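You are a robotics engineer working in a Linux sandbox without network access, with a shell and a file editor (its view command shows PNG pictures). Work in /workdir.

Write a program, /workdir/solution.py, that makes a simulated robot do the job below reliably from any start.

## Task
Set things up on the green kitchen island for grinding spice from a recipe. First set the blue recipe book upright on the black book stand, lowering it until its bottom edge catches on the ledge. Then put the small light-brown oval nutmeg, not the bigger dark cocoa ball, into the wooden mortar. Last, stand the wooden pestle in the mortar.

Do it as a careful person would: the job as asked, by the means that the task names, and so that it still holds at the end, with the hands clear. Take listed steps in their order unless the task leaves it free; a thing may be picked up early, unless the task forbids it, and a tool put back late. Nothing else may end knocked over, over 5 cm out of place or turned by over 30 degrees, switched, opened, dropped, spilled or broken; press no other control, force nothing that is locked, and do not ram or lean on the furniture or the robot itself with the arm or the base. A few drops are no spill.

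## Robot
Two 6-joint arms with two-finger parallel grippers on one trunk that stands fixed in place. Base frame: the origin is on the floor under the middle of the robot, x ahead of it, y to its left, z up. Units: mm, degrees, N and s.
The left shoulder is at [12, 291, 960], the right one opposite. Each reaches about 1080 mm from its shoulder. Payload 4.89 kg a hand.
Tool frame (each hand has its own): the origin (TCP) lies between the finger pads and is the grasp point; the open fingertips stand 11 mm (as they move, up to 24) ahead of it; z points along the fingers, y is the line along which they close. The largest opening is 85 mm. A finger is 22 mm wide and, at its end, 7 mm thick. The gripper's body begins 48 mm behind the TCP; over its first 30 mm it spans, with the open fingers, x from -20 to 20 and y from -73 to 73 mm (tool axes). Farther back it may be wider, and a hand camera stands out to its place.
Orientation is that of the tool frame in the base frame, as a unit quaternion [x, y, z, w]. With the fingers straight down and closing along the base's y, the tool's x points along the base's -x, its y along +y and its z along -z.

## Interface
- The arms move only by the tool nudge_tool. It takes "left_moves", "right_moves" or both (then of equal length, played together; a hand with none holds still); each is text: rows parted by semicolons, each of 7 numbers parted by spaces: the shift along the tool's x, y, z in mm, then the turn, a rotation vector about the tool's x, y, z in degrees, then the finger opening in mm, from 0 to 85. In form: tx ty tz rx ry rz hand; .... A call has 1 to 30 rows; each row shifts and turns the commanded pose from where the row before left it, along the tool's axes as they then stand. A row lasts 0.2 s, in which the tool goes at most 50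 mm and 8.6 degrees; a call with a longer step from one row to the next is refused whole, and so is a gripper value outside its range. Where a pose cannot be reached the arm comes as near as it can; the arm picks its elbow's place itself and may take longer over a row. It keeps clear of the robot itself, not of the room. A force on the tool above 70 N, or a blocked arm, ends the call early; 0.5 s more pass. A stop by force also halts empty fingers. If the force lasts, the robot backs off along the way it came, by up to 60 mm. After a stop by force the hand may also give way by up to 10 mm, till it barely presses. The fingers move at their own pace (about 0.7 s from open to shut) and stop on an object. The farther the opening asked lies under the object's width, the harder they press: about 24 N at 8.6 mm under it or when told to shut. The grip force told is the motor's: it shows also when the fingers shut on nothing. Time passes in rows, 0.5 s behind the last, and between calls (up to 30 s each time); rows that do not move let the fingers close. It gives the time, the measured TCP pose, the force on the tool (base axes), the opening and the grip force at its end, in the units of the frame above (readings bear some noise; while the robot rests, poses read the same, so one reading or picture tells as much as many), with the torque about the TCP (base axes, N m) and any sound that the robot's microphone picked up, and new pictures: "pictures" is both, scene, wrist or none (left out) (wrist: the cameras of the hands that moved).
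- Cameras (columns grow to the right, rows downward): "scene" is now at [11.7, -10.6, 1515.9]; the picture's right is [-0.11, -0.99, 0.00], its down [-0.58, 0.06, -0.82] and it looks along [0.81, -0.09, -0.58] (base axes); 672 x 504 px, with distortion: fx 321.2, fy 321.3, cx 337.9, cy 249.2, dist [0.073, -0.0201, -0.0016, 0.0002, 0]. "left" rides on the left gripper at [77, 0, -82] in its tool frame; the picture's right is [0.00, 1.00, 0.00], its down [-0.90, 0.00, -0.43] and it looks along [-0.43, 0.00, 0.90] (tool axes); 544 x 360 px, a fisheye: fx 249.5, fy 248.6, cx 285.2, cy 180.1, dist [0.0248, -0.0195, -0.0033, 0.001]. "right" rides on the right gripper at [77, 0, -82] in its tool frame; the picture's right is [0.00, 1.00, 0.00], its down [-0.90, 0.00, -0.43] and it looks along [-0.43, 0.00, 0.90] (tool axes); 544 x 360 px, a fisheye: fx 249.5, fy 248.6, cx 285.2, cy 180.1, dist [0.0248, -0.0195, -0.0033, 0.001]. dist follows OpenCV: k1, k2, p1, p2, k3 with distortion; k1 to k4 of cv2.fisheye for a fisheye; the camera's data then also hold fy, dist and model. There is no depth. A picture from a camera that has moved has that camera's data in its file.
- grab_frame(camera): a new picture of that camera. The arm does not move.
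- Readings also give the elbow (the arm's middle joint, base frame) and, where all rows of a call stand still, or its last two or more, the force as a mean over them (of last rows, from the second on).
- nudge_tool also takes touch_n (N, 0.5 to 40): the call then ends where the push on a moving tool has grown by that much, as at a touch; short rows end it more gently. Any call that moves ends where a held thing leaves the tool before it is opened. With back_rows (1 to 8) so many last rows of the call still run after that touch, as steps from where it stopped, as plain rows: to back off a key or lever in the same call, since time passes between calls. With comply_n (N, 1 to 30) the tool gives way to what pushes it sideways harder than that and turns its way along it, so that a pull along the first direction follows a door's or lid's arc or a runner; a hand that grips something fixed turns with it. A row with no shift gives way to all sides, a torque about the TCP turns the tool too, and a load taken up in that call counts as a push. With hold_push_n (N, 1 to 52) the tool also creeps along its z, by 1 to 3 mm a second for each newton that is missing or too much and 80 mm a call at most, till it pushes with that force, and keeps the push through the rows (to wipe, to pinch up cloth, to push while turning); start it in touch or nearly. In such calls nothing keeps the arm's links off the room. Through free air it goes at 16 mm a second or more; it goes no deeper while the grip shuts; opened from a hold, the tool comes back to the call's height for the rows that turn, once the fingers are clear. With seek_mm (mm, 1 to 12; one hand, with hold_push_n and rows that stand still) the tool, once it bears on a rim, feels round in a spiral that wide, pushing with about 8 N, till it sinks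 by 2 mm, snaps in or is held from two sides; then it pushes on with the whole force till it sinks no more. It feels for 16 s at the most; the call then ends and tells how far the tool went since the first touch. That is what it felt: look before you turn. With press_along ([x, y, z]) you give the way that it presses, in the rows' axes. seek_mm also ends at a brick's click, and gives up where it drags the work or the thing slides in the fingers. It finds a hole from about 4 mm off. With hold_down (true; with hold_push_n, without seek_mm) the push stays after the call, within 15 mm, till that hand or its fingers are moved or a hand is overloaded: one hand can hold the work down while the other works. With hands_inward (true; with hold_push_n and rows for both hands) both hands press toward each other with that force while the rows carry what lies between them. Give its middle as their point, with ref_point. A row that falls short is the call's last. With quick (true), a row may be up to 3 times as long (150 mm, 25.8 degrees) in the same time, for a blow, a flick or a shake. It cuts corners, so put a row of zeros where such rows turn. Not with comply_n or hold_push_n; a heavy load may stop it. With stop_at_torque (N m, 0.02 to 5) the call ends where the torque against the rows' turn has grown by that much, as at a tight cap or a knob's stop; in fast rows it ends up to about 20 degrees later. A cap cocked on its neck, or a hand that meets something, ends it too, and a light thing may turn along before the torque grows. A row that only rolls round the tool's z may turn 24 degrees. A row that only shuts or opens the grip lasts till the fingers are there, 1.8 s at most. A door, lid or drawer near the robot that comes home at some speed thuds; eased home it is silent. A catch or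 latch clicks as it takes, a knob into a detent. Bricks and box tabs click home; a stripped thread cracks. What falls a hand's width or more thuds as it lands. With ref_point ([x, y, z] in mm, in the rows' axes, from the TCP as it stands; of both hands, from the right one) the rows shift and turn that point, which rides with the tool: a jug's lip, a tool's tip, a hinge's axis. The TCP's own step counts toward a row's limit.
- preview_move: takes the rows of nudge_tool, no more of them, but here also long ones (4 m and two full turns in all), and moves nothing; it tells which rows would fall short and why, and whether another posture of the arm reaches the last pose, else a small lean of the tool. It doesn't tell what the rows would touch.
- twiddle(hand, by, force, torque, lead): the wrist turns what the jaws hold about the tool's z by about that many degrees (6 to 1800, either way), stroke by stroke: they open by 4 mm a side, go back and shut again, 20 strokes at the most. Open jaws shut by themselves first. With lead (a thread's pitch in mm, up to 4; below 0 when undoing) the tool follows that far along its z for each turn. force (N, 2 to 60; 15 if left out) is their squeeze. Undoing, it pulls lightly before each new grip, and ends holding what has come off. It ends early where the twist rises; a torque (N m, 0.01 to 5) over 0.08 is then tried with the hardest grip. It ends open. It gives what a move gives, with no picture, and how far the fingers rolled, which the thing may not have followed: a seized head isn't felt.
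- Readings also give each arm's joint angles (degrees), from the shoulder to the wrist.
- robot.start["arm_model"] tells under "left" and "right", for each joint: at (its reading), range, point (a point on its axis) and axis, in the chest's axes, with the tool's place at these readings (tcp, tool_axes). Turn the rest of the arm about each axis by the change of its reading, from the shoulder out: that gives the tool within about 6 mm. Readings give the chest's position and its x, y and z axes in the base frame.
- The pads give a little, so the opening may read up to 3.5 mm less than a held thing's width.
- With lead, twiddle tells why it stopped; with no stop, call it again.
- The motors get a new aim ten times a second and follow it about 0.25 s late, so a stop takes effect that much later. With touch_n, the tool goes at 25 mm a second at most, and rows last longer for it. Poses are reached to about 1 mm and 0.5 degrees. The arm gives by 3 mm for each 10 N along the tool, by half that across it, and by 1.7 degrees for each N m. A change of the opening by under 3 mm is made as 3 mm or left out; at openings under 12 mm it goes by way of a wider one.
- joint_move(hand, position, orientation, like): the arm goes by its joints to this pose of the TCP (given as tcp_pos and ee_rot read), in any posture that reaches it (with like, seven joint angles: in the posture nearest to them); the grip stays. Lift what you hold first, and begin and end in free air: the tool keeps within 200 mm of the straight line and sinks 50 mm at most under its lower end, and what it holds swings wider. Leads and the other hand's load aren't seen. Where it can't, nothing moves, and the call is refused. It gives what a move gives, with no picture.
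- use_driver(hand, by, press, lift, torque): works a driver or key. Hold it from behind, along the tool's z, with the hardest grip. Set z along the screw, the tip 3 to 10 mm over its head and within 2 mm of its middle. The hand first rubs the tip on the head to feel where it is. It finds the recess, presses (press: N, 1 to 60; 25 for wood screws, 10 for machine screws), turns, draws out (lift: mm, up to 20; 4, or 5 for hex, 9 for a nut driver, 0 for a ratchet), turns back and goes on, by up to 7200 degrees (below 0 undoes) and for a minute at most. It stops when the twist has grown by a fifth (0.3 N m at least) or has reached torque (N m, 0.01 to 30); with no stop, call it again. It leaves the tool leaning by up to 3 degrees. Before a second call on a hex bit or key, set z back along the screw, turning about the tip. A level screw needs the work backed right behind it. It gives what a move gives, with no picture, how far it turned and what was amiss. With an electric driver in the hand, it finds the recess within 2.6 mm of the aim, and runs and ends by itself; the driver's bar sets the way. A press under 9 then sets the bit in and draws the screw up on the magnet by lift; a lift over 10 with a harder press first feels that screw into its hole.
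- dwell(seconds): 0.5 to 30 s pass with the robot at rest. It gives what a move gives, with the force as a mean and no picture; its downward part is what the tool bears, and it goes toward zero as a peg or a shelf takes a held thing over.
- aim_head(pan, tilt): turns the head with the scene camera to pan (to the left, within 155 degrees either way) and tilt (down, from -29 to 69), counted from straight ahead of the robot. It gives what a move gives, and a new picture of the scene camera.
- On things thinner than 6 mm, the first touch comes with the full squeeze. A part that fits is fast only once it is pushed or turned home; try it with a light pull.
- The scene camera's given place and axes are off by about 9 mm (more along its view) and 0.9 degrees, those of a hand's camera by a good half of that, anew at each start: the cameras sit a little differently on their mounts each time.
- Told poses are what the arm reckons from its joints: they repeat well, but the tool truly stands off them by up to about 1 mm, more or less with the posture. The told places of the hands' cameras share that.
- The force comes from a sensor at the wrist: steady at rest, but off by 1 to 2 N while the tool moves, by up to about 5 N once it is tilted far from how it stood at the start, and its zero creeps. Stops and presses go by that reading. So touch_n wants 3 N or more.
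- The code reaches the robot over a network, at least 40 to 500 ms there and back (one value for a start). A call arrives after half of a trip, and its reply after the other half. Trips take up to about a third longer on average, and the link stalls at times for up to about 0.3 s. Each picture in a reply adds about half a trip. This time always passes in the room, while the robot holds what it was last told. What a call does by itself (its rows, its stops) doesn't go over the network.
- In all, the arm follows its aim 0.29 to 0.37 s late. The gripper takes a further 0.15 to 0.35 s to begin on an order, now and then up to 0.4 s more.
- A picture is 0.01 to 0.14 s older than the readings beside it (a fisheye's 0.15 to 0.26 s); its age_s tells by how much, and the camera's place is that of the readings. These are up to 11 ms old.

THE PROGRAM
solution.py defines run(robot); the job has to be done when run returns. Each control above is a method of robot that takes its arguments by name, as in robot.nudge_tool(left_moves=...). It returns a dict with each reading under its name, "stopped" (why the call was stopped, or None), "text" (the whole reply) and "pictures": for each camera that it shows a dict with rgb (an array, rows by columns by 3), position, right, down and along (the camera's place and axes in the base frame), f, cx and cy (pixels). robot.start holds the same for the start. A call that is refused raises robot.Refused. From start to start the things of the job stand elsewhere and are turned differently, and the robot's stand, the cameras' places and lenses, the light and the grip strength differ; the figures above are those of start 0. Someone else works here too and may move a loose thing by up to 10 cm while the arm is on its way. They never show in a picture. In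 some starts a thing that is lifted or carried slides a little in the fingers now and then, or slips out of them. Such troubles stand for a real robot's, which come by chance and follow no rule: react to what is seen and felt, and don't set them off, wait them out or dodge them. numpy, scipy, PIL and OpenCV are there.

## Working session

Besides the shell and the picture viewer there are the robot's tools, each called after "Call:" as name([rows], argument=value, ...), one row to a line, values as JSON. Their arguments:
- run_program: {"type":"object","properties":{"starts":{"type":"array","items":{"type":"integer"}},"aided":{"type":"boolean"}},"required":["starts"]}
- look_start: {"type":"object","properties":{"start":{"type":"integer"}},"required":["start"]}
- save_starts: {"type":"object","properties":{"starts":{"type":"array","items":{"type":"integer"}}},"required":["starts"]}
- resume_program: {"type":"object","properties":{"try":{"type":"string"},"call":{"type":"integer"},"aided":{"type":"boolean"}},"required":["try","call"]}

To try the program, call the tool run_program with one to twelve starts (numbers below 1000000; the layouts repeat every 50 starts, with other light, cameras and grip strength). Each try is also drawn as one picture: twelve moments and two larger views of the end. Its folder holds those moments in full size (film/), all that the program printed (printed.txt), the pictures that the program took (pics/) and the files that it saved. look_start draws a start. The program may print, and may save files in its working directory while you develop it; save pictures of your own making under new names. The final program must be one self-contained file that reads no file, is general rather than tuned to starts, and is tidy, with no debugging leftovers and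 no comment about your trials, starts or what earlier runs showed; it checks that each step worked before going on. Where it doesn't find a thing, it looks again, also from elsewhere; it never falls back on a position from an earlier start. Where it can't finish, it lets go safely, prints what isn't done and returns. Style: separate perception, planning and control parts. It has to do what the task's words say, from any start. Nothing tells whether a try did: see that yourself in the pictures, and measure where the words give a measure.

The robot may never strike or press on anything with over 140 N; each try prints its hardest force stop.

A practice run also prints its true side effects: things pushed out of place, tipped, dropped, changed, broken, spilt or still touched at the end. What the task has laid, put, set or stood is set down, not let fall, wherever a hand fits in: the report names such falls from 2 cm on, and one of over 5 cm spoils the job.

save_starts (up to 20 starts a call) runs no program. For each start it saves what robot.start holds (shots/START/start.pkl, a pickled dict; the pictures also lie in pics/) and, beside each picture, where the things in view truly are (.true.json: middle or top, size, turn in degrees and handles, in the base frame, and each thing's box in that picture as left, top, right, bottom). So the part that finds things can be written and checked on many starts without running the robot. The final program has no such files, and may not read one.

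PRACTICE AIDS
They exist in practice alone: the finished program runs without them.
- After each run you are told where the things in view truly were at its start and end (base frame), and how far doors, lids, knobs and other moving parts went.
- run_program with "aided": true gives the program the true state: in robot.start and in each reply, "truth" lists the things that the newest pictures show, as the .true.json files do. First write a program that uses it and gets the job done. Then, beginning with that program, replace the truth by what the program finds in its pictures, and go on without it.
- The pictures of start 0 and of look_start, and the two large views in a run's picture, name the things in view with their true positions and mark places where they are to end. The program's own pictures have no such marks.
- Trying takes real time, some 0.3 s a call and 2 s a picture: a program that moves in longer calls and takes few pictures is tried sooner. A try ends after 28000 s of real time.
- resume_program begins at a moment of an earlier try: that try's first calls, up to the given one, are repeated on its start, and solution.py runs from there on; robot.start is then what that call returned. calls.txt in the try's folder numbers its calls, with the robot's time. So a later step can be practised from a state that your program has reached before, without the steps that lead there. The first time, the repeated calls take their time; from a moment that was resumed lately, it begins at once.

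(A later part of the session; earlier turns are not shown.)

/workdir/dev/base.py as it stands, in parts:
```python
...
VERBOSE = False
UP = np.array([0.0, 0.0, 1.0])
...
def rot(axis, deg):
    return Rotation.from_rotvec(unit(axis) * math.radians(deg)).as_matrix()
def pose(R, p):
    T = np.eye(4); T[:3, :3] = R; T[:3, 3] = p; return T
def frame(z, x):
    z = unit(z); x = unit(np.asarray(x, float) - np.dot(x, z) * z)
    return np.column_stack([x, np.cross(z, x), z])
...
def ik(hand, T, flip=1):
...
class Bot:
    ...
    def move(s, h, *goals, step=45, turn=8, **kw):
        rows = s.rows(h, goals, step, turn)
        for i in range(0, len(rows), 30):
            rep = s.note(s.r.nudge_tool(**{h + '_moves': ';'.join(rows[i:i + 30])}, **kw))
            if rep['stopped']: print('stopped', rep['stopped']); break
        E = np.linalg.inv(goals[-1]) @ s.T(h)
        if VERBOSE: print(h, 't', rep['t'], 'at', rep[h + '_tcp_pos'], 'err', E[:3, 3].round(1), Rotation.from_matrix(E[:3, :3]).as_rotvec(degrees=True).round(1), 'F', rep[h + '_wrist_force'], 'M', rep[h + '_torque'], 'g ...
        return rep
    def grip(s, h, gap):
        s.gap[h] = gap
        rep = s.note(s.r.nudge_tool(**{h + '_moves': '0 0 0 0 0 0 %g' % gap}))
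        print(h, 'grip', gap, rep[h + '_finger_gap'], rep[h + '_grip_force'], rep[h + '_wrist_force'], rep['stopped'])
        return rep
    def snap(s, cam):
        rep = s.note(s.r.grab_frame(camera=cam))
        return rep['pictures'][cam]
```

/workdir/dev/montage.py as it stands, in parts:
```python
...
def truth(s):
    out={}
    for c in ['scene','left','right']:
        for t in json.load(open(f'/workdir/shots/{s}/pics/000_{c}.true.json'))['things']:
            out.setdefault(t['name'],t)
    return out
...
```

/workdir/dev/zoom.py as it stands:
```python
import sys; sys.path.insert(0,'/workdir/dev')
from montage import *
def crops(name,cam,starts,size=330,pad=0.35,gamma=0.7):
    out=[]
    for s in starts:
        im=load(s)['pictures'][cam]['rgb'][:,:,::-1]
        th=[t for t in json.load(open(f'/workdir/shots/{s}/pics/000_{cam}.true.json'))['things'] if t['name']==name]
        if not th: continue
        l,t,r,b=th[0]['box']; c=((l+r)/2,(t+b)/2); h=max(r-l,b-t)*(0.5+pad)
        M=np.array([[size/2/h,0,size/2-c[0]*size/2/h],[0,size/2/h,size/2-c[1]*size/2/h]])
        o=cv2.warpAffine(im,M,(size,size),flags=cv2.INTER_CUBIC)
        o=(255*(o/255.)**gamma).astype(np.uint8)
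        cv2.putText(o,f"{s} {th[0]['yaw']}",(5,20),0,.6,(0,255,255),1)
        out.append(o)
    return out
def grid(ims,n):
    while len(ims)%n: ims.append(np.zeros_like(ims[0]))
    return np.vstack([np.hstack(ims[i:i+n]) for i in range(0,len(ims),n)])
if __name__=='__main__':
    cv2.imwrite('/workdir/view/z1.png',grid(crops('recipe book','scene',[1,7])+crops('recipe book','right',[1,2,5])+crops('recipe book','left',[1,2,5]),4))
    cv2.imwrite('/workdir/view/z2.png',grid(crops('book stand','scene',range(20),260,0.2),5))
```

View /workdir/view/a.png

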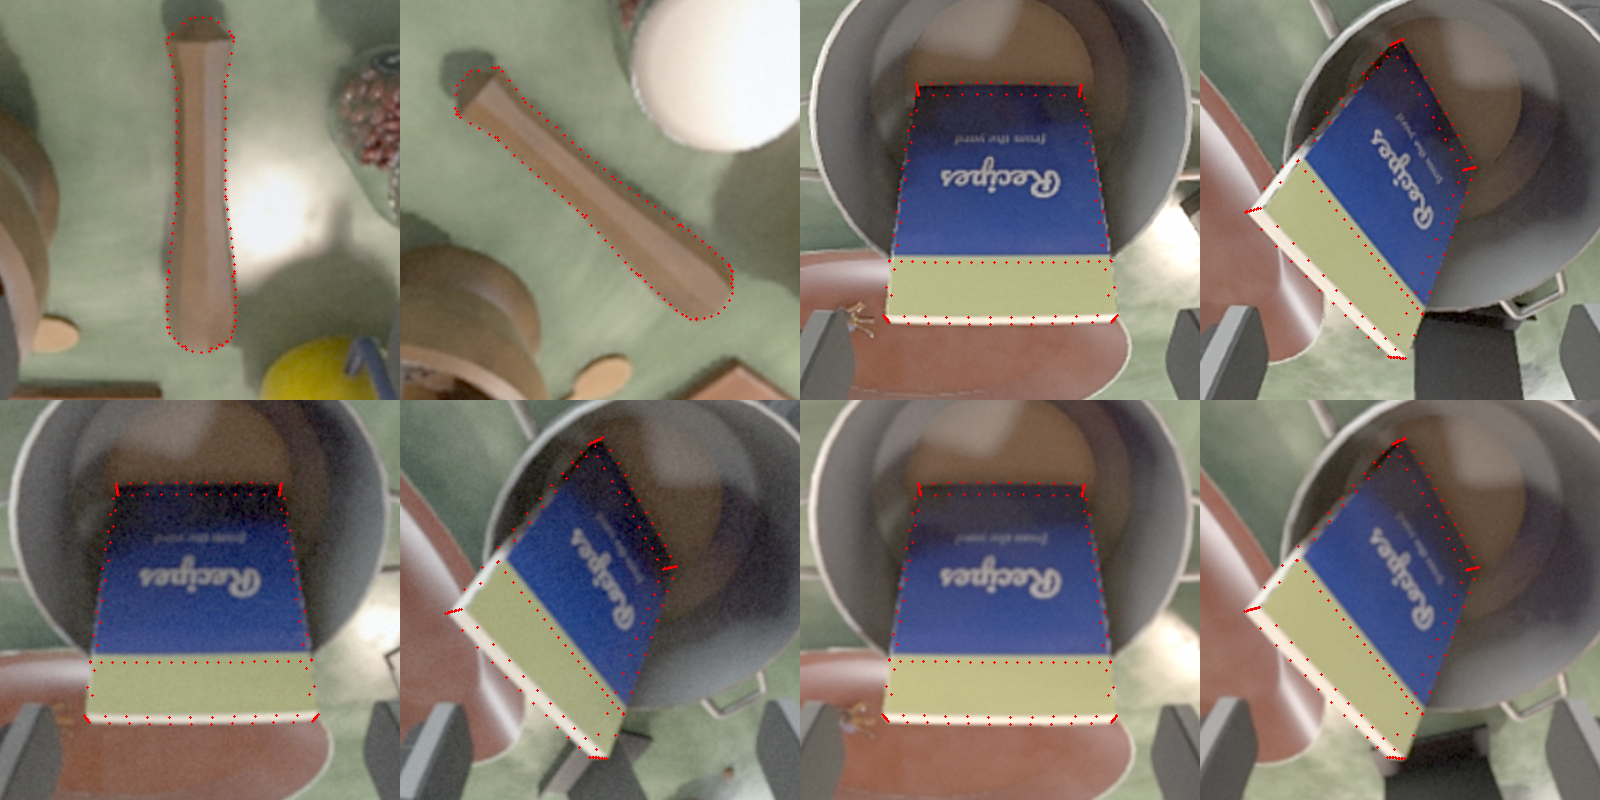

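```bash
cd /workdir; cat > dev/reach.py <<'E'
import sys; sys.path.insert(0,'/workdir/dev')
from cam import *
LO=np.array([-170,-95,-1,2,-66,-170,-175]); HI=np.array([170,112,1,164,273,170,175])
def ok(h,T,m=8,flip=1):
    q=ik(h,T,flip)
    return q is not None and q[3]>m and np.all(q[[0,1,4,5,6]]>LO[[0,1,4,5,6]]+3) and np.all(q[[0,1,4,5,6]]<HI[[0,1,4,5,6]]-3) and abs(q[5])>10
def grasp(phi,a,cs,depth=12):
    z=np.array([math.sin(math.radians(phi)),0,-math.cos(math.radians(phi))]); y=np.array([0,cs,0.])
    return pose(np.column_stack([np.cross(y,z),y,z]),[a,0,115-depth])
def place(st,tilt=19,lift=0,dx=0):
    return pose(rot(UP,st['yaw']),[*st['centre'][:2],940+lift])@pose(rot([1,0,0],-tilt),[dx,-36,8])@pose(np.eye(3),[0,-8,115])
if __name__=='__main__':
  for s in range(40):
    t=truth(s); B=pose(rot(UP,-90)@rot([1,0,0],-30),t['recipe book']['centre']); st=t['book stand']; row=''
    for phi,a in [(-90,68),(-75,65),(-60,60),(-45,60),(-45,0),(-30,0),(-15,0),(0,0),(15,0),(30,0),(45,0),(45,-60),(60,-60),(75,-65),(90,-68)]:
        c=''
        for cs in (1,-1):
            G=grasp(phi,a,cs)
            pick=all(ok('right',B@G+pose(np.zeros((3,3)),d)-pose(np.zeros((3,3)),[0,0,0])) for d in ([0,0,0],[-60,0,170]))
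            pl=[all(ok('right',place(st,19,l)@G,flip=f) for l in (0,35)) for f in (1,-1)]
            c+=('#' if pick else 'p') if pl[0] else (('f' if pick else 'q') if pl[1] else '.')
        row+=c+' '
    print('%2d'%s,row,st['centre'][:2],st['yaw'])
E
python3 dev/reach.py
```

```text
 0 .. ## ## .. .. .. .. .. .. .. .. .. .. .. ..  [843.0, -108.0] -101.0
 1 ## ## ## .p .# .p .. .. .. .. .. .. .. .. ..  [848.0, 0.0] -155.0
 2 .. .. .. .. .. .. .. .. .. .. ## pp ## ## ..  [696.0, -73.0] -49.0
 3 .. ## ## pp ## pp .. .. .. .. .. .. .. .. ..  [725.0, -18.0] -100.0
 4 .. .. .. .. .. .. .. .. .. pp pp pp pp pp pp  [879.0, -11.0] 32.0
 5 ## ## ## pp ## pp pp pp .. .. .. .. .. .. ..  [770.0, 17.0] 161.0
 6 .. .. .. .. .. .. .. .. .. .. pp pp pp pp ##  [762.0, -51.0] -30.0
 7 .. .. .. .. .. .. .. .. .. .. .. .. .. .. ..  [853.0, 61.0] -37.0
 8 .. .. .. .. .. .. .. .. .. p. p. p. pq pp ##  [786.0, 18.0] 14.0
 9 .. .. .. .. .. .. .. .. .. pp pp pp pp pp pp  [846.0, 3.0] 33.0
10 .. .. .. .. .. .. .. .. .. ## #. p. #f ## ##  [796.0, -70.0] 5.0
11 ## ## pp pp pp pp pp .. .. .. .. .. .. .. ..  [850.0, 50.0] 168.0
12 ## ## pp pp pp pp .. .. .. .. .. .. .. .. ..  [903.0, -6.0] -176.0
13 ## ## ## .p .# .p .p .. .. .. .. .. .. .. ..  [798.0, -31.0] -161.0
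14 ## ## f# .# .# ## ## .. .. .. .. .. .. .. ..  [822.0, -109.0] -155.0
15 ## ## ## ## ## ## ## .. .. .. .. .. .. .. ..  [828.0, 40.0] 172.0
16 .. .. .. .. .. .. .. .. .. .. .. .. .. .. ..  [1010.0, -56.0] 93.0
17 .. .. .. .. .. .. .. .. .. .. .. pp pp p. pp  [892.0, -2.0] -8.0
18 .. .. .. .. .. .. ## pp pp ## ## pp ## ## ##  [762.0, -61.0] 73.0
19 .. ## ## ## ## .. .. .. .. .. .. .. .. .. ..  [808.0, -90.0] -105.0
20 .. ## ## ## ## pp .. .. .. .. .. .. .. .. ..  [908.0, 15.0] 142.0
21 ## ## ## pp ## pp .. .. .. .. .. .. .. .. ..  [772.0, -34.0] -112.0
22 .. .. .. .. .. .. .. pp pp pp ## pp ## .. ..  [866.0, -38.0] 103.0
23 ## ## ## pp ## pp pp pp pp pp .. .. .. .. ..  [719.0, -53.0] 158.0
24 .. .. .. .. .. .. .. .. .. .. .. .. .. ## ..  [852.0, -102.0] -46.0
25 .. .. .. .. .. .. .. .. .. pp #. pp p. ## ##  [824.0, -26.0] 3.0
26 ## ## ## ## ## ## ## pp .. .. .. .. .. .. ..  [741.0, -66.0] 180.0
27 ## ## ## .. .. .. .. .. .. .. .. .. .. .. ..  [925.0, -37.0] -118.0
28 .. .. .. .. .. .. .. .. .. ## ## ## ## ## ##  [764.0, -95.0] -28.0
29 .. .. .. .. .. .. .. .. pp ## ## pp ## ## ##  [791.0, -1.0] 50.0
30 ## f# ## ## ## ## ## pp .. .. .. .. .. .. ..  [647.0, -6.0] -133.0
31 ## ## ## ## ## ## ## .. .. .. .. .. .. .. ..  [821.0, 46.0] 171.0
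32 .. .. .. .. .. .. .. .. pp pp pp pp pp pp ##  [808.0, -13.0] 35.0
33 .. ## ## .. .. .. .. .. .. .. .. .. .. .. ..  [862.0, -2.0] -100.0
34 .. .. .. .. .. .. .. .. pp pp pp pp pp pp ..  [859.0, -13.0] 80.0
35 .. .. .. .. .. .. .. .. .. .. pp pp p. p. pp  [851.0, 36.0] -1.0
36 .. .. .. .. .. .. .. .. .. .. .. .. .. .. ..  [842.0, -99.0] -78.0
37 .. .. .. .. ## ## ## pp pp ## ## pp ## ## ##  [783.0, -50.0] 97.0
38 ## ## ## pp ## pp .. .. .. .. .. .. .. .. ..  [731.0, 0.0] -118.0
39 ## ## ## pp ## .. .. .. .. .. .. .. .. .. ..  [840.0, -51.0] -118.0
```

```bash
cd /workdir; cat > dev/reach2.py <<'E'
from reach import *
for s in range(40):
    t=truth(s); B=pose(rot(UP,-90)@rot([1,0,0],-30),t['recipe book']['centre']); st=t['book stand']; row=''
    for h,L in (('right',[(-90,68),(-75,65),(-60,60),(-60,30),(-45,60),(-45,0),(-30,0),(0,0),(30,0),(45,0),(60,-60),(90,-68)]),('left',[(-90,68),(-60,60),(-45,0),(0,0),(30,0),(45,0),(45,-60),(60,-30),(60,-60),(75,-65),(90,-68)])):
      for phi,a in L:
        c=''
        for cs in (1,-1):
            G=grasp(phi,a,cs)
            B2=pose(rot(UP,-90)@rot([1,0,0],-10),np.array(t['recipe book']['centre'])+[-60,0,180])
            pick=ok(h,B@G); pick2=ok(h,B2@G)
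            pl=[all(ok(h,place(st,19,l)@G,flip=f) for l in (0,30)) for f in (1,-1)]
            c+=(('#' if pick2 else 'l') if pick else 'p') if pl[0] else '.'
        row+=c+' '
      row+='| '
    print('%2d'%s,row,st['centre'][:2],st['yaw'])
E
cd dev; python3 reach2.py; cd ..
cat > dev/x3.py <<'E'
def grasp(phi,a,cs,depth=12):
    z=np.array([math.sin(math.radians(phi)),0,-math.cos(math.radians(phi))]); y=np.array([0,cs,0.])
    return pose(np.column_stack([np.cross(y,z),y,z]),[a,0,115-depth])
def sh(T,d): return pose(T[:3,:3],T[:3,3]+d)
def run(robot):
    global VERBOSE; VERBOSE=True
    b = Bot(robot); tr = b.truth; X = np.array([1., 0, 0]); shots=[]
    B=pose(rot(UP,-90)@rot([1,0,0],-30),tr['recipe book']['centre'])
    b.move('left', pose(frame(-UP, -X), [400, 450, 1350]))
    robot.aim_head(pan=-20, tilt=30)
    h='right'
    for phi,a in [(-45,0),(-60,30),(-70,62)]:
        G=grasp(phi,a,1,10); 
        if (B@G)[2,0]<0: G=grasp(phi,a,-1,10)
        T=B@G; print('grasp',phi,a,ik(h,T).round())
        pre=sh(T,B[:3,2]*70)
        b.gap[h]=50
        b.move(h,sh(pre,[0,0,60]),pre); b.move(h,T,step=15); shots.append(b.snap(h)); b.grip(h,0); b.grip(h,0)
        up=sh(T,[-50,0,50]); b.move(h,up,step=10); b.snap('scene'); print(tr['recipe book']); shots.append(b.snap(h))
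        U=B.copy(); U=pose(rot(UP,-90)@rot([1,0,0],-10),B[:3,3]+[-60,0,190])
        b.move(h,U@G,step=30); shots.append(b.snap('scene')); print(tr['recipe book'],U[:3,3])
        b.move(h,sh(U@G,[-50,100,0]),U@G); print(robot.dwell(seconds=5)['text'][:0]); b.snap('scene'); print(tr['recipe book']); shots.append(b.snap(h))
        b.move(h,up,step=30); b.move(h,sh(T,[0,0,3]),step=10,touch_n=6); b.grip(h,50); b.move(h,pre,step=20); b.snap('scene'); print(tr['recipe book'])
        B[:3,3]=tr['recipe book']['centre']
    pickle.dump(shots, open('shots.pkl', 'wb'))
E
cat dev/base.py dev/x3.py > solution.py
```

```text
 0 .. ## ## ## .. .. .. .. .. .. .. .. | .. .. .. .. .. .. .. .. .. .. .. |  [843.0, -108.0] -101.0
 1 ## ## ## ## .# .# .# .. .. .. .. .. | pp pp .. .. .. .. .. .. .. .. .. |  [848.0, 0.0] -155.0
 2 .. .. .. .. .. .. .. .. .. ## ## .. | .. .. .. .. pp pp pp p. #. #. ## |  [696.0, -73.0] -49.0
 3 .. ## ## ## ## ## ## .. .. .. .. .. | .. .. .. .. .. .. .. ## ## #p .. |  [725.0, -18.0] -100.0
 4 .. .. .. .. .. .. .. .. pp ## pp pp | .. .. .. .. pp pp pp pp pp #p ## |  [879.0, -11.0] 32.0
 5 ## ## ## ## ## ## ## ## .. .. .. .. | pp pp .p .. .. .. .. .. .. .. .. |  [770.0, 17.0] 161.0
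 6 .. .. .. .. .. .. .. .. .. ## ## ## | .. .. .. .. p. p. p. ## ## #p ## |  [762.0, -51.0] -30.0
 7 .. .. .. .. .. .. .. .. .. .. .. .. | .. .. .. .. pp pp pp #. #. #. ## |  [853.0, 61.0] -37.0
 8 .. .. .. .. .. .. .. .. #. #. #. ## | .. .. .. pp pp pp pp ## ## #p ## |  [786.0, 18.0] 14.0
 9 .. .. .. .. .. .. .. .. pp ## pp pp | .. .. .. pp pp pp pp pp pp #p ## |  [846.0, 3.0] 33.0
10 .. .. .. .. .. .. .. .. ## #. #. ## | .. .. .. .. pp pp ## ## ## #p ## |  [796.0, -70.0] 5.0
11 ## ## ## ## ## ## ## .. .. .. .. .. | pp pp .p .. .. .. .. .. .. .. .. |  [850.0, 50.0] 168.0
12 ## ## ## ## ## ## ## .. .. .. .. .. | pp .p .. .. .. .. .. .. .. .. .. |  [903.0, -6.0] -176.0
13 ## ## ## ## .# .# .# .. .. .. .. .. | pp pp .. .. .. .. .. .. .. .. .. |  [798.0, -31.0] -161.0
14 ## ## .# .# .# .# ## .. .. .. .. .. | .. .. .. .. .. .. .. .. .. .. .. |  [822.0, -109.0] -155.0
15 ## ## ## ## ## ## ## .. .. .. .. .. | pp .p .p .. .. .. .. .. .. .. .. |  [828.0, 40.0] 172.0
16 .. .. .. .. .. .. .. .. .. .. .. .. | .. .. .. .. .. .. .. .. .. .. .. |  [1010.0, -56.0] 93.0
17 .. .. .. .. .. .. .. .. .. .. ll ll | .. .. .. .. pp pp pp ## ## ## ## |  [892.0, -2.0] -8.0
18 .. .. .. .. .. .. .. ## ## ## ## ## | .. pp pp pp pp .. .. .. .. .. .. |  [762.0, -61.0] 73.0
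19 .. ## ## ## ## ## .. .. .. .. .. .. | .. .. .. .. .. .. .. .. .. .. .. |  [808.0, -90.0] -105.0
20 .. ## ## ## ## ## ## .. .. .. .. .. | pp pp pp .. .. .. .. .. .. .. .. |  [908.0, 15.0] 142.0
21 ## ## ## ## ## ## ## .. .. .. .. .. | .. .. .. .. .. .. .. .. .. .. .. |  [772.0, -34.0] -112.0
22 .. .. .. .. .. .. .. ## ## ## ## .. | pp pp pp .. .. .. .. .. .. .. .. |  [866.0, -38.0] 103.0
23 ## ## ## ## ## ## ## ## ## .. .. .. | pp pp .p .. .. .. .. .. .. .. .. |  [719.0, -53.0] 158.0
24 .. .. .. .. .. .. .. .. .. .. .. .. | .. .. .. .. .. pp pp p. #. #p ## |  [852.0, -102.0] -46.0
25 .. .. .. .. .. .. .. .. ## #. #. ## | .. .. .. .. pp ## ## ## ## #p ## |  [824.0, -26.0] 3.0
26 ## ## ## ## ## ## ## ## .. .. .. .. | pp pp pp .. .. .. .. .. .. .. .. |  [741.0, -66.0] 180.0
27 ## ## ## ## .. .. .. .. .. .. .. .. | .. .. .. .. .. .. .. .. .. .. .. |  [925.0, -37.0] -118.0
28 .. .. .. .. .. .. .. .. ## ## ## ## | .. .. .. .. p. pp p. ## ## #p ## |  [764.0, -95.0] -28.0
29 .. .. .. .. .. .. .. .. ## ## ## ## | .. .. .. pp pp pp ## ## ## #p .. |  [791.0, -1.0] 50.0
30 ## .# ## ## ## ## ## ## .. .. .. .. | .. pp pp .. .. .. .. .. .. .. .. |  [647.0, -6.0] -133.0
31 ## ## ## ## ## ## ## .. .. .. .. .. | pp .p .p .. .. .. .. .. .. .. .. |  [821.0, 46.0] 171.0
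32 .. .. .. .. .. .. .. .. ## ## ## ## | .. .. .. pp pp pp pp ## ## #p ## |  [808.0, -13.0] 35.0
33 .. ## ## ## .. .. .. .. .. .. .. .. | .. .. .. .. .. .. .. .. .. .. .. |  [862.0, -2.0] -100.0
34 .. .. .. .. .. .. .. .. ## ## ## .. | .. pp pp .. .. .. .. .. .. .. .. |  [859.0, -13.0] 80.0
35 .. .. .. .. .. .. .. .. .. ## l. ll | .. .. .. .. pp pp pp ## ## ## ## |  [851.0, 36.0] -1.0
36 .. .. .. .. .. .. .. .. .. .. .. .. | .. .. .. .. .. .. .. pp pp pp pp |  [842.0, -99.0] -78.0
37 .. .. .. .. .. ## ## ## ## ## ## ## | .. pp pp pp .. .. .. .. .. .. .. |  [783.0, -50.0] 97.0
38 ## ## ## ## ## ## ## .. .. .. .. .. | .. .. .. .. .. .. .. .. .. .. .. |  [731.0, 0.0] -118.0
39 ## ## ## ## ## ## .. .. .. .. .. .. | .. .. .. .. .. .. .. .. .. .. .. |  [840.0, -51.0] -118.0
```

Call:
run_program(starts=[14,15], aided=true)

```text
start 14: the program ran to its end; ended at 113 s after 59 calls; force stops 0; side effects: none; picture: runs/005_start14/film.png
truly, at the start (base frame, mm): recipe book middle [588.0, -390.0, 1048.0], turned -90.0 degrees; book stand middle [822.0, -109.0, 1041.0], turned -155.0 degrees; nutmeg middle [502.0, 342.0, 950.0], turned 66.0 degrees; wooden mortar middle [704.0, 132.0, 993.0], turned -22.0 degrees; pestle middle [759.0, 364.0, 961.0], turned -180.0 degrees; cocoa ball middle [520.0, 230.0, 956.0], turned 90.0 degrees
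truly, at the end (base frame, mm): recipe book middle [527.0, -392.0, 1034.0], turned -97.0 degrees; book stand middle [822.0, -109.0, 1041.0], turned -155.0 degrees; nutmeg middle [502.0, 342.0, 950.0], turned 66.0 degrees; wooden mortar middle [704.0, 132.0, 993.0], turned -22.0 degrees; pestle middle [759.0, 364.0, 961.0], turned -180.0 degrees; soup pot middle [503.0, -388.0, 1020.0], turned 80.0 degrees; oval dish middle [830.0, -520.0, 981.0], turned 90.0 degrees; lid middle [710.0, 470.0, 1052.0], turned -100.0 degrees
 line, as far along as the tool got
right t 74.9 at [593.1, -420.3, 1141.8] err [  4.  -19.4  -2.7] [-0.   0.2  0.3] F [-2.2, -2.7, 3.7] M [-0.18, -0.07, -0.32] gap 0.0
right grip 50 52.0 0.2 [-5.5, 1.4, 8.3] None
right t 78.7 at [643.7, -421.1, 1183.7] err [-1.4  2.  -0.4] [-0.2 -0.  -0. ] F [-1.5, -2.7, 2.1] M [-0.12, -0.08, -0.34] gap 50.0
{'name': 'recipe book', 'centre': [529.0, -393.0, 1034.0], 'size': [160.0, 86.0, 224.0], 'yaw': -100.0, 'tilt': 25, 'foot_top_z': [914.0, 1154.0]}
grasp -70 62 [-37.  25.   0.  73.  31.  50.  47.]
right t 81.2 at [616.4, -455.0, 1185.8] err [ 0.2 -0.2 -0.1] [ 0.2 -0.1  0.1] F [-1.0, -2.9, 2.2] M [-0.23, 0.02, -0.26] gap 50.0
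right t 83.3 at [582.8, -455.8, 1127.7] err [ 2.6 -0.3 -1.8] [-1.   0.4 -0.9] F [4.9, -3.7, 16.9] M [-0.06, -0.55, -0.39] gap 50.0
right grip 0 20.0 19.4 [1.4, -4.3, 6.1] None
right grip 0 20.0 19.8 [1.7, -4.2, 6.2] None
right t 89.9 at [530.4, -455.0, 1174.6] err [-0.8 -0.8  0.3] [-0.3  0.2 -1.2] F [2.0, -1.2, 0.8] M [-0.04, -0.54, -0.45] gap 16.5
{'name': 'recipe book', 'centre': [482.0, -393.0, 1082.0], 'size': [160.0, 86.0, 224.0], 'yaw': -93.0, 'tilt': 10, 'foot_top_z': [958.0, 1205.0]}
right t 93.4 at [489.0, -455.3, 1327.8] err [ 0.6  1.7 -0.5] [ 0.7 -0.5  0.7] F [-0.9, -2.7, -1.5] M [-0.29, 0.0, -0.22] gap 16.0
{'name': 'recipe book', 'centre': [469.0, -395.0, 1224.0], 'size': [160.0, 86.0, 224.0], 'yaw': -91.0, 'tilt': 9, 'foot_top_z': [1102.0, 1347.0]} [ 469. -393. 1224.]
right t 96.2 at [487.4, -454.7, 1326.9] err [-0.3  0.3  0.4] [ 0.   0.2 -0.2] F [-1.3, -2.7, -1.0] M [-0.37, -0.01, -0.26] gap 16.0

{'name': 'recipe book', 'centre': [470.0, -393.0, 1224.0], 'size': [160.0, 86.0, 224.0], 'yaw': -91.0, 'tilt': 10, 'foot_top_z': [1100.0, 1347.0]}
right t 105.7 at [532.0, -454.6, 1175.6] err [0.9 0.1 0.1] [-0.3  0.7 -0.2] F [1.3, -1.5, 2.1] M [-0.17, -0.29, -0.44] gap 16.0
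stopped stopped in row 6 (right hand): the force on the tool changed by as much as was asked; the commanded pose now lies on the row's line, as far along as the tool got
right t 109.0 at [566.0, -455.4, 1142.4] err [  4.4 -20.7  -2. ] [-0.3 -0.1  0.5] F [-0.6, -2.5, 1.0] M [-0.29, 0.04, -0.28] gap 16.0
right grip 50 50.0 0.2 [-0.3, -3.0, 1.4] None
right t 112.6 at [615.9, -454.7, 1185.3] err [-0.4 -0.4  0.5] [-0.  -0.1  0. ] F [-1.4, -2.8, 1.8] M [-0.17, 0.02, -0.32] gap 49.5
{'name': 'recipe book', 'centre': [527.0, -392.0, 1034.0], 'size': [160.0, 86.0, 224.0], 'yaw': -97.0, 'tilt': 25, 'foot_top_z': [914.0, 1154.0]}

start 15: the program ran to its end; ended at 88 s after 59 calls; force stops 0; side effects: none; picture: runs/005_start15/film.png
truly, at the start (base frame, mm): recipe book middle [588.0, -290.0, 1048.0], turned -90.0 degrees; book stand middle [828.0, 40.0, 1041.0], turned 172.0 degrees; nutmeg middle [579.0, 99.0, 950.0], turned -131.0 degrees; wooden mortar middle [669.0, 324.0, 993.0], turned -3.0 degrees; pestle middle [759.0, 464.0, 961.0], turned -180.0 degrees; soup pot middle [530.0, -290.0, 1020.0], turned 90.0 degrees
truly, at the end (base frame, mm): recipe book middle [506.0, -297.0, 1034.0], turned -104.0 degrees; book stand middle [828.0, 40.0, 1041.0], turned 172.0 degrees; nutmeg middle [579.0, 99.0, 950.0], turned -131.0 degrees; wooden mortar middle [669.0, 324.0, 993.0], turned -3.0 degrees; pestle middle [759.0, 464.0, 961.0], turned -180.0 degrees; soup pot middle [483.0, -292.0, 1020.0], turned 85.0 degrees; oval dish middle [830.0, -420.0, 981.0], turned 90.0 degrees; bunch of keys middle [830.0, -490.0, 949.0], turned 90.0 degrees; cocoa ball middle [520.0, 330.0, 956.0], turned 90.0 degrees; lid middle [710.0, 570.0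, 1052.0], turned -100.0 degrees
 on the row's line, as far along as the tool got
right t 58.7 at [600.4, -320.7, 1133.5] err [ 0.8 -8.9 -1.2] [-0.1  0.2  0.5] F [0.1, -0.5, 1.7] M [0.12, -0.03, -0.06] gap 27.3
right grip 50 50.0 0.0 [-0.3, -1.5, 0.2] None
right t 61.8 at [641.9, -320.2, 1185.6] err [-0.3 -0.5 -0. ] [ 0.  -0.2 -0.2] F [-0.1, -1.0, 1.2] M [-0.04, -0.11, -0.04] gap 50.0
{'name': 'recipe book', 'centre': [520.0, -295.0, 1034.0], 'size': [160.0, 86.0, 224.0], 'yaw': -97.0, 'tilt': 24, 'foot_top_z': [915.0, 1154.0]}
grasp -70 62 [-30.  18.   0.  83.  37.  43.  51.]
right t 63.6 at [608.1, -356.9, 1185.6] err [ 0.4  0.5 -0. ] [-0.1  0.2 -0.1] F [-0.1, -1.3, 0.5] M [0.02, -0.04, -0.04] gap 50.0
right t 65.3 at [578.0, -359.0, 1132.8] err [ 8.3  0.8 -5.2] [-1.   1.2 -1.6] F [9.7, -1.1, 22.1] M [0.33, -0.37, -0.26] gap 52.1
right grip 0 19.5 42.8 [1.3, -1.1, 6.2] None
right grip 0 19.5 44.3 [1.2, -1.0, 6.3] None
right t 70.2 at [522.2, -357.9, 1173.0] err [-2.   0.7 -0.2] [ 0.3 -0.2 -1.2] F [1.9, 0.1, -0.9] M [-0.01, -0.45, -0.14] gap 16.0
{'name': 'recipe book', 'centre': [467.0, -297.0, 1074.0], 'size': [160.0, 86.0, 224.0], 'yaw': -94.0, 'tilt': 14, 'foot_top_z': [946.0, 1202.0]}
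right t 72.5 at [479.1, -357.1, 1327.6] err [ 0.3  0.8 -0.2] [ 0.5 -0.2  0.5] F [0.1, -0.6, -2.7] M [-0.13, -0.09, 0.01] gap 16.0
{'name': 'recipe book', 'centre': [458.0, -296.0, 1216.0], 'size': [160.0, 86.0, 224.0], 'yaw': -91.0, 'tilt': 11, 'foot_top_z': [1089.0, 1344.0]} [ 460. -295. 1224.]
right t 74.7 at [477.8, -356.4, 1327.8] err [ 0.5 -0.5  0.5] [ 0.  -0.2 -0.1] F [-0.2, -0.1, -3.2] M [-0.11, -0.09, -0.02] gap 16.0

{'name': 'recipe book', 'centre': [458.0, -300.0, 1213.0], 'size': [160.0, 86.0, 224.0], 'yaw': -91.0, 'tilt': 11, 'foot_top_z': [1088.0, 1338.0]}
right t 82.6 at [523.7, -356.7, 1174.7] err [0.5 1.2 0.1] [-0.4  0.9 -0.4] F [1.7, 0.6, 0.2] M [0.06, -0.48, -0.27] gap 16.0
stopped stopped in row 5 (right hand): the force on the tool changed by as much as was asked; the commanded pose now lies on the row's line, as far along as the tool got
right t 84.9 at [546.8, -357.0, 1153.7] err [  8.9 -35.1  -3.2] [0.1 0.3 0.9] F [1.0, 0.5, 0.1] M [0.05, -0.12, -0.16] gap 16.0
right grip 50 50.4 0.7 [0.0, -0.4, -0.5] None
right t 88.2 at [606.9, -356.1, 1185.5] err [-0.  -0.5  1. ] [-0.   0.   0.1] F [-1.1, -0.8, 0.1] M [0.07, -0.11, -0.18] gap 50.4
{'name': 'recipe book', 'centre': [506.0, -297.0, 1034.0], 'size': [160.0, 86.0, 224.0], 'yaw': -104.0, 'tilt': 24, 'foot_top_z': [915.0, 1154.0]}
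```

```bash
cd /workdir; sed -e "s/'size.*'yaw/yaw/; s/{'name': 'recipe book', //; s/; the commanded.*//" runs/005_start14/printed.txt | head -36| cut -c1-170; echo; sed -e "s/'size.*'yaw/yaw/; s/{'name': 'recipe book', //; s/; the commanded.*//" runs/005_start15/printed.txt | head -36 | cut -c1-170
```

```text
left t 2.3 at [399.9, 449.9, 1350.6] err [ 0.1 -0.1 -0.6] [ 0.2  0.  -0.1] F [0.7, -0.4, -0.2] M [0.06, 0.07, 0.02] gap 85.2
grasp -45 0 [-23.  29.   0.  57.  42.  59.  67.]
right t 8.4 at [675.7, -390.0, 1199.6] err [ 0.1  0.2 -0.1] [ 0.2  0.1 -0. ] F [-1.1, -2.2, 2.2] M [-0.06, -0.16, -0.25] gap 50.5
right t 10.5 at [639.8, -390.4, 1139.0] err [-0.5 -0.6 -0.1] [-0.1 -0.2 -0. ] F [-1.1, -2.1, 2.3] M [-0.07, -0.17, -0.23] gap 50.5
right grip 0 16.0 19.6 [-0.6, -2.1, 2.3] None
right grip 0 16.0 19.9 [-0.4, -2.3, 2.2] None
right t 16.9 at [591.0, -389.3, 1188.7] err [0.5 0.5 0.5] [-0.1  0.2 -0.1] F [-0.8, -2.3, -1.1] M [-0.02, -0.27, -0.21] gap 16.0
'centre': [539.0, -388.0, 1098.0], yaw': -90.0, 'tilt': 12, 'foot_top_z': [979.0, 1216.0]}
right t 20.6 at [546.0, -390.0, 1341.5] err [ 0.  -0.2 -0. ] [ 0.2 -0.3  0.5] F [-1.1, -2.0, -1.3] M [0.0, -0.14, -0.17] gap 16.0
'centre': [527.0, -389.0, 1239.0], yaw': -90.0, 'tilt': 8, 'foot_top_z': [1122.0, 1356.0]} [ 528. -390. 1238.]
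right t 23.5 at [546.3, -389.7, 1341.8] err [ 0.5 -0.  -0.1] [-0.2  0.  -0.1] F [-1.2, -1.8, -1.4] M [-0.02, -0.16, -0.19] gap 16.0

'centre': [529.0, -389.0, 1238.0], yaw': -90.0, 'tilt': 9, 'foot_top_z': [1121.0, 1356.0]}
right t 32.9 at [591.7, -389.0, 1189.1] err [1.2 1.  0.2] [-0.   0.2 -0.4] F [-1.2, -2.3, -0.9] M [-0.02, -0.31, -0.25] gap 16.0
right t 36.7 at [639.7, -389.7, 1141.3] err [-0.5 -0.4  0.9] [ 0.1 -0.1  0.1] F [-1.1, -2.0, -0.4] M [-0.11, -0.33, -0.23] gap 16.0
right grip 50 49.5 0.1 [-0.9, -2.0, 2.2] None
right t 40.3 at [675.7, -390.0, 1199.7] err [ 0.2  0.1 -0.2] [ 0.1 -0.2 -0. ] F [-1.5, -2.1, 1.8] M [-0.02, -0.17, -0.28] gap 49.5
'centre': [555.0, -390.0, 1034.0], yaw': -90.0, 'tilt': 25, 'foot_top_z': [914.0, 1154.0]}
grasp -60 30 [-31.  26.   0.  69.  38.  52.  56.]
right t 42.9 at [642.0, -420.1, 1185.6] err [-0.2 -0.5  0. ] [-0.1  0.3 -0. ] F [-1.2, -3.1, 2.3] M [-0.14, -0.06, -0.29] gap 49.5
right t 45.0 at [611.5, -418.7, 1130.8] err [ 6.8  0.5 -2.4] [-1.   0.5 -0.8] F [12.1, 2.8, 21.6] M [-0.19, -0.27, -0.21] gap 55.5
right grip 0 38.0 8.4 [6.4, -4.0, 9.8] None
right grip 0 38.0 8.1 [6.7, -4.0, 10.5] None
stopped stopped in row 8 (right hand): the held thing left the tool
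right t 55.6 at [559.0, -418.6, 1168.0] err [-3.8  4.8  3.8] [ 0.1 -0.1  0.1] F [-1.0, -2.7, 1.7] M [-0.08, -0.04, -0.26] gap 0.0
'centre': [519.0, -395.0, 1034.0], yaw': -94.0, 'tilt': 25, 'foot_top_z': [914.0, 1154.0]}
right t 59.2 at [513.0, -419.9, 1327.8] err [ 0.4 -0.3 -0.1] [-0.3 -0.   0.1] F [-1.5, -2.6, 1.5] M [-0.05, -0.03, -0.25] gap 0.0
'centre': [519.0, -395.0, 1034.0], yaw': -94.0, 'tilt': 25, 'foot_top_z': [914.0, 1154.0]} [ 495. -390. 1224.]
right t 62.1 at [513.3, -420.2, 1326.3] err [-1.   0.3  0.4] [ 0.2 -0.1 -0.1] F [-1.7, -2.5, 1.9] M [-0.14, -0.06, -0.29] gap 0.0

'centre': [519.0, -395.0, 1034.0], yaw': -94.0, 'tilt': 25, 'foot_top_z': [914.0, 1154.0]}
right t 71.5 at [557.2, -420.1, 1175.4] err [ 0.2 -0.5 -0.2] [ 0.4 -0.1 -0. ] F [-1.4, -2.8, 2.2] M [-0.14, -0.08, -0.34] gap 0.0
stopped stopped in row 6 (right hand): the force on the tool changed by as much as was asked
right t 74.9 at [593.1, -420.3, 1141.8] err [  4.  -19.4  -2.7] [-0.   0.2  0.3] F [-2.2, -2.7, 3.7] M [-0.18, -0.07, -0.32] gap 0.0
right grip 50 52.0 0.2 [-5.5, 1.4, 8.3] None
right t 78.7 at [643.7, -421.1, 1183.7] err [-1.4  2.  -0.4] [-0.2 -0.  -0. ] F [-1.5, -2.7, 2.1] M [-0.12, -0.08, -0.34] gap 50.0

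left t 1.9 at [400.5, 449.9, 1349.9] err [-0.5 -0.1  0.1] [ 0.2  0.  -0.1] F [-0.5, 0.3, 0.1] M [-0.05, -0.08, 0.0] gap 85.3
grasp -45 0 [-15.  26.   0.  63.  48.  54.  74.]
right t 7.3 at [675.2, -290.3, 1199.6] err [-0.3 -0.3 -0.1] [0.  0.  0.2] F [-0.9, -0.2, 0.2] M [0.02, -0.13, -0.11] gap 50.4
right t 9.1 at [640.9, -290.1, 1138.8] err [-0.   0.4 -0.1] [-0.1  0.1  0.1] F [-0.9, -1.0, 0.3] M [0.1, -0.14, -0.14] gap 50.4
right grip 0 16.0 43.3 [-3.5, -1.2, 0.7] None
right grip 0 16.0 43.7 [-3.2, -1.2, 0.6] None
right t 14.3 at [591.6, -290.1, 1188.9] err [ 0.3  1.  -0.4] [ 0.2 -0.1 -0.2] F [-1.0, -1.6, -2.2] M [0.09, -0.34, -0.17] gap 16.0
'centre': [536.0, -286.0, 1094.0], yaw': -91.0, 'tilt': 12, 'foot_top_z': [972.0, 1215.0]}
right t 16.6 at [546.4, -290.3, 1341.1] err [-0.4  0.2 -0. ] [-0.3 -0.2  0.2] F [0.3, -0.4, -2.2] M [-0.04, -0.08, 0.01] gap 16.0
'centre': [527.0, -286.0, 1233.0], yaw': -90.0, 'tilt': 8, 'foot_top_z': [1113.0, 1352.0]} [ 528. -290. 1238.]
right t 18.9 at [544.9, -290.0, 1341.7] err [ 0.  -1.4 -0. ] [-0.1  0.3 -0.2] F [0.2, 0.2, -3.1] M [0.0, -0.06, 0.03] gap 16.0

'centre': [526.0, -286.0, 1233.0], yaw': -90.0, 'tilt': 8, 'foot_top_z': [1113.0, 1353.0]}
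right t 26.8 at [590.8, -289.3, 1188.8] err [0.5 0.3 0.5] [ 0.1  0.  -0.3] F [-1.1, -1.0, -2.2] M [0.04, -0.32, -0.15] gap 16.0
stopped stopped in row 7 (right hand): the force on the tool changed by as much as was asked
right t 30.6 at [639.6, -289.8, 1143.3] err [ 0.7 -1.5 -0.4] [0.4 0.1 1. ] F [-0.6, -0.6, -1.0] M [-0.03, -0.24, -0.13] gap 16.0
right grip 50 50.4 0.0 [-0.4, -0.6, -0.1] None
right t 34.0 at [675.3, -289.3, 1199.2] err [0.2 0.  0.8] [-0.1 -0.   0.1] F [-1.2, -1.5, 0.6] M [0.11, -0.17, -0.2] gap 50.4
'centre': [555.0, -290.0, 1034.0], yaw': -91.0, 'tilt': 25, 'foot_top_z': [915.0, 1154.0]}
grasp -60 30 [-23.  21.   0.  76.  44.  45.  62.]
right t 35.7 at [642.0, -320.5, 1185.8] err [-0.3 -0.6 -0.4] [ 0.2  0.1 -0. ] F [-0.6, -1.6, 0.8] M [0.03, -0.12, -0.13] gap 50.4
right t 37.5 at [612.1, -319.4, 1132.0] err [ 7.6  0.5 -3.7] [-1.2  0.4 -1.1] F [13.9, 3.2, 20.8] M [0.0, -0.35, -0.07] gap 53.1
right grip 0 27.3 31.3 [-2.0, -2.9, 24.7] None
right grip 0 27.3 30.8 [-1.7, -3.2, 24.6] None
stopped stopped in row 4 (right hand): the held thing left the tool
right t 42.6 at [583.5, -320.0, 1147.3] err [-9.5 36.3  5.5] [-0.7 -0.  -0. ] F [1.1, -0.3, 1.0] M [0.03, -0.09, -0.06] gap 27.3
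'centre': [512.0, -294.0, 1041.0], yaw': -97.0, 'tilt': 18, 'foot_top_z': [922.0, 1161.0]}
right t 45.2 at [513.0, -319.8, 1327.4] err [ 0.1 -0.2  0.2] [ 0.2 -0.1  0.1] F [0.4, -1.0, 0.4] M [0.05, -0.02, 0.03] gap 27.3
'centre': [521.0, -295.0, 1034.0], yaw': -97.0, 'tilt': 24, 'foot_top_z': [915.0, 1154.0]} [ 495. -290. 1224.]
right t 47.3 at [512.5, -320.6, 1327.7] err [-0.2 -0.8 -0.6] [-0.2  0.2 -0.2] F [0.7, 0.1, 0.8] M [-0.08, 0.01, 0.1] gap 27.3

'centre': [521.0, -295.0, 1034.0], yaw': -97.0, 'tilt': 24, 'foot_top_z': [915.0, 1154.0]}
right t 55.2 at [557.7, -319.3, 1174.6] err [0.2 0.3 0.7] [ 0.  -0.3 -0.1] F [0.0, -1.5, 1.1] M [-0.01, -0.09, -0.04] gap 27.3
stopped stopped in row 7 (right hand): the force on the tool changed by as much as was asked
right t 58.7 at [600.4, -320.7, 1133.5] err [ 0.8 -8.9 -1.2] [-0.1  0.2  0.5] F [0.1, -0.5, 1.7] M [0.12, -0.03, -0.06] gap 27.3
right grip 50 50.0 0.0 [-0.3, -1.5, 0.2] None
```

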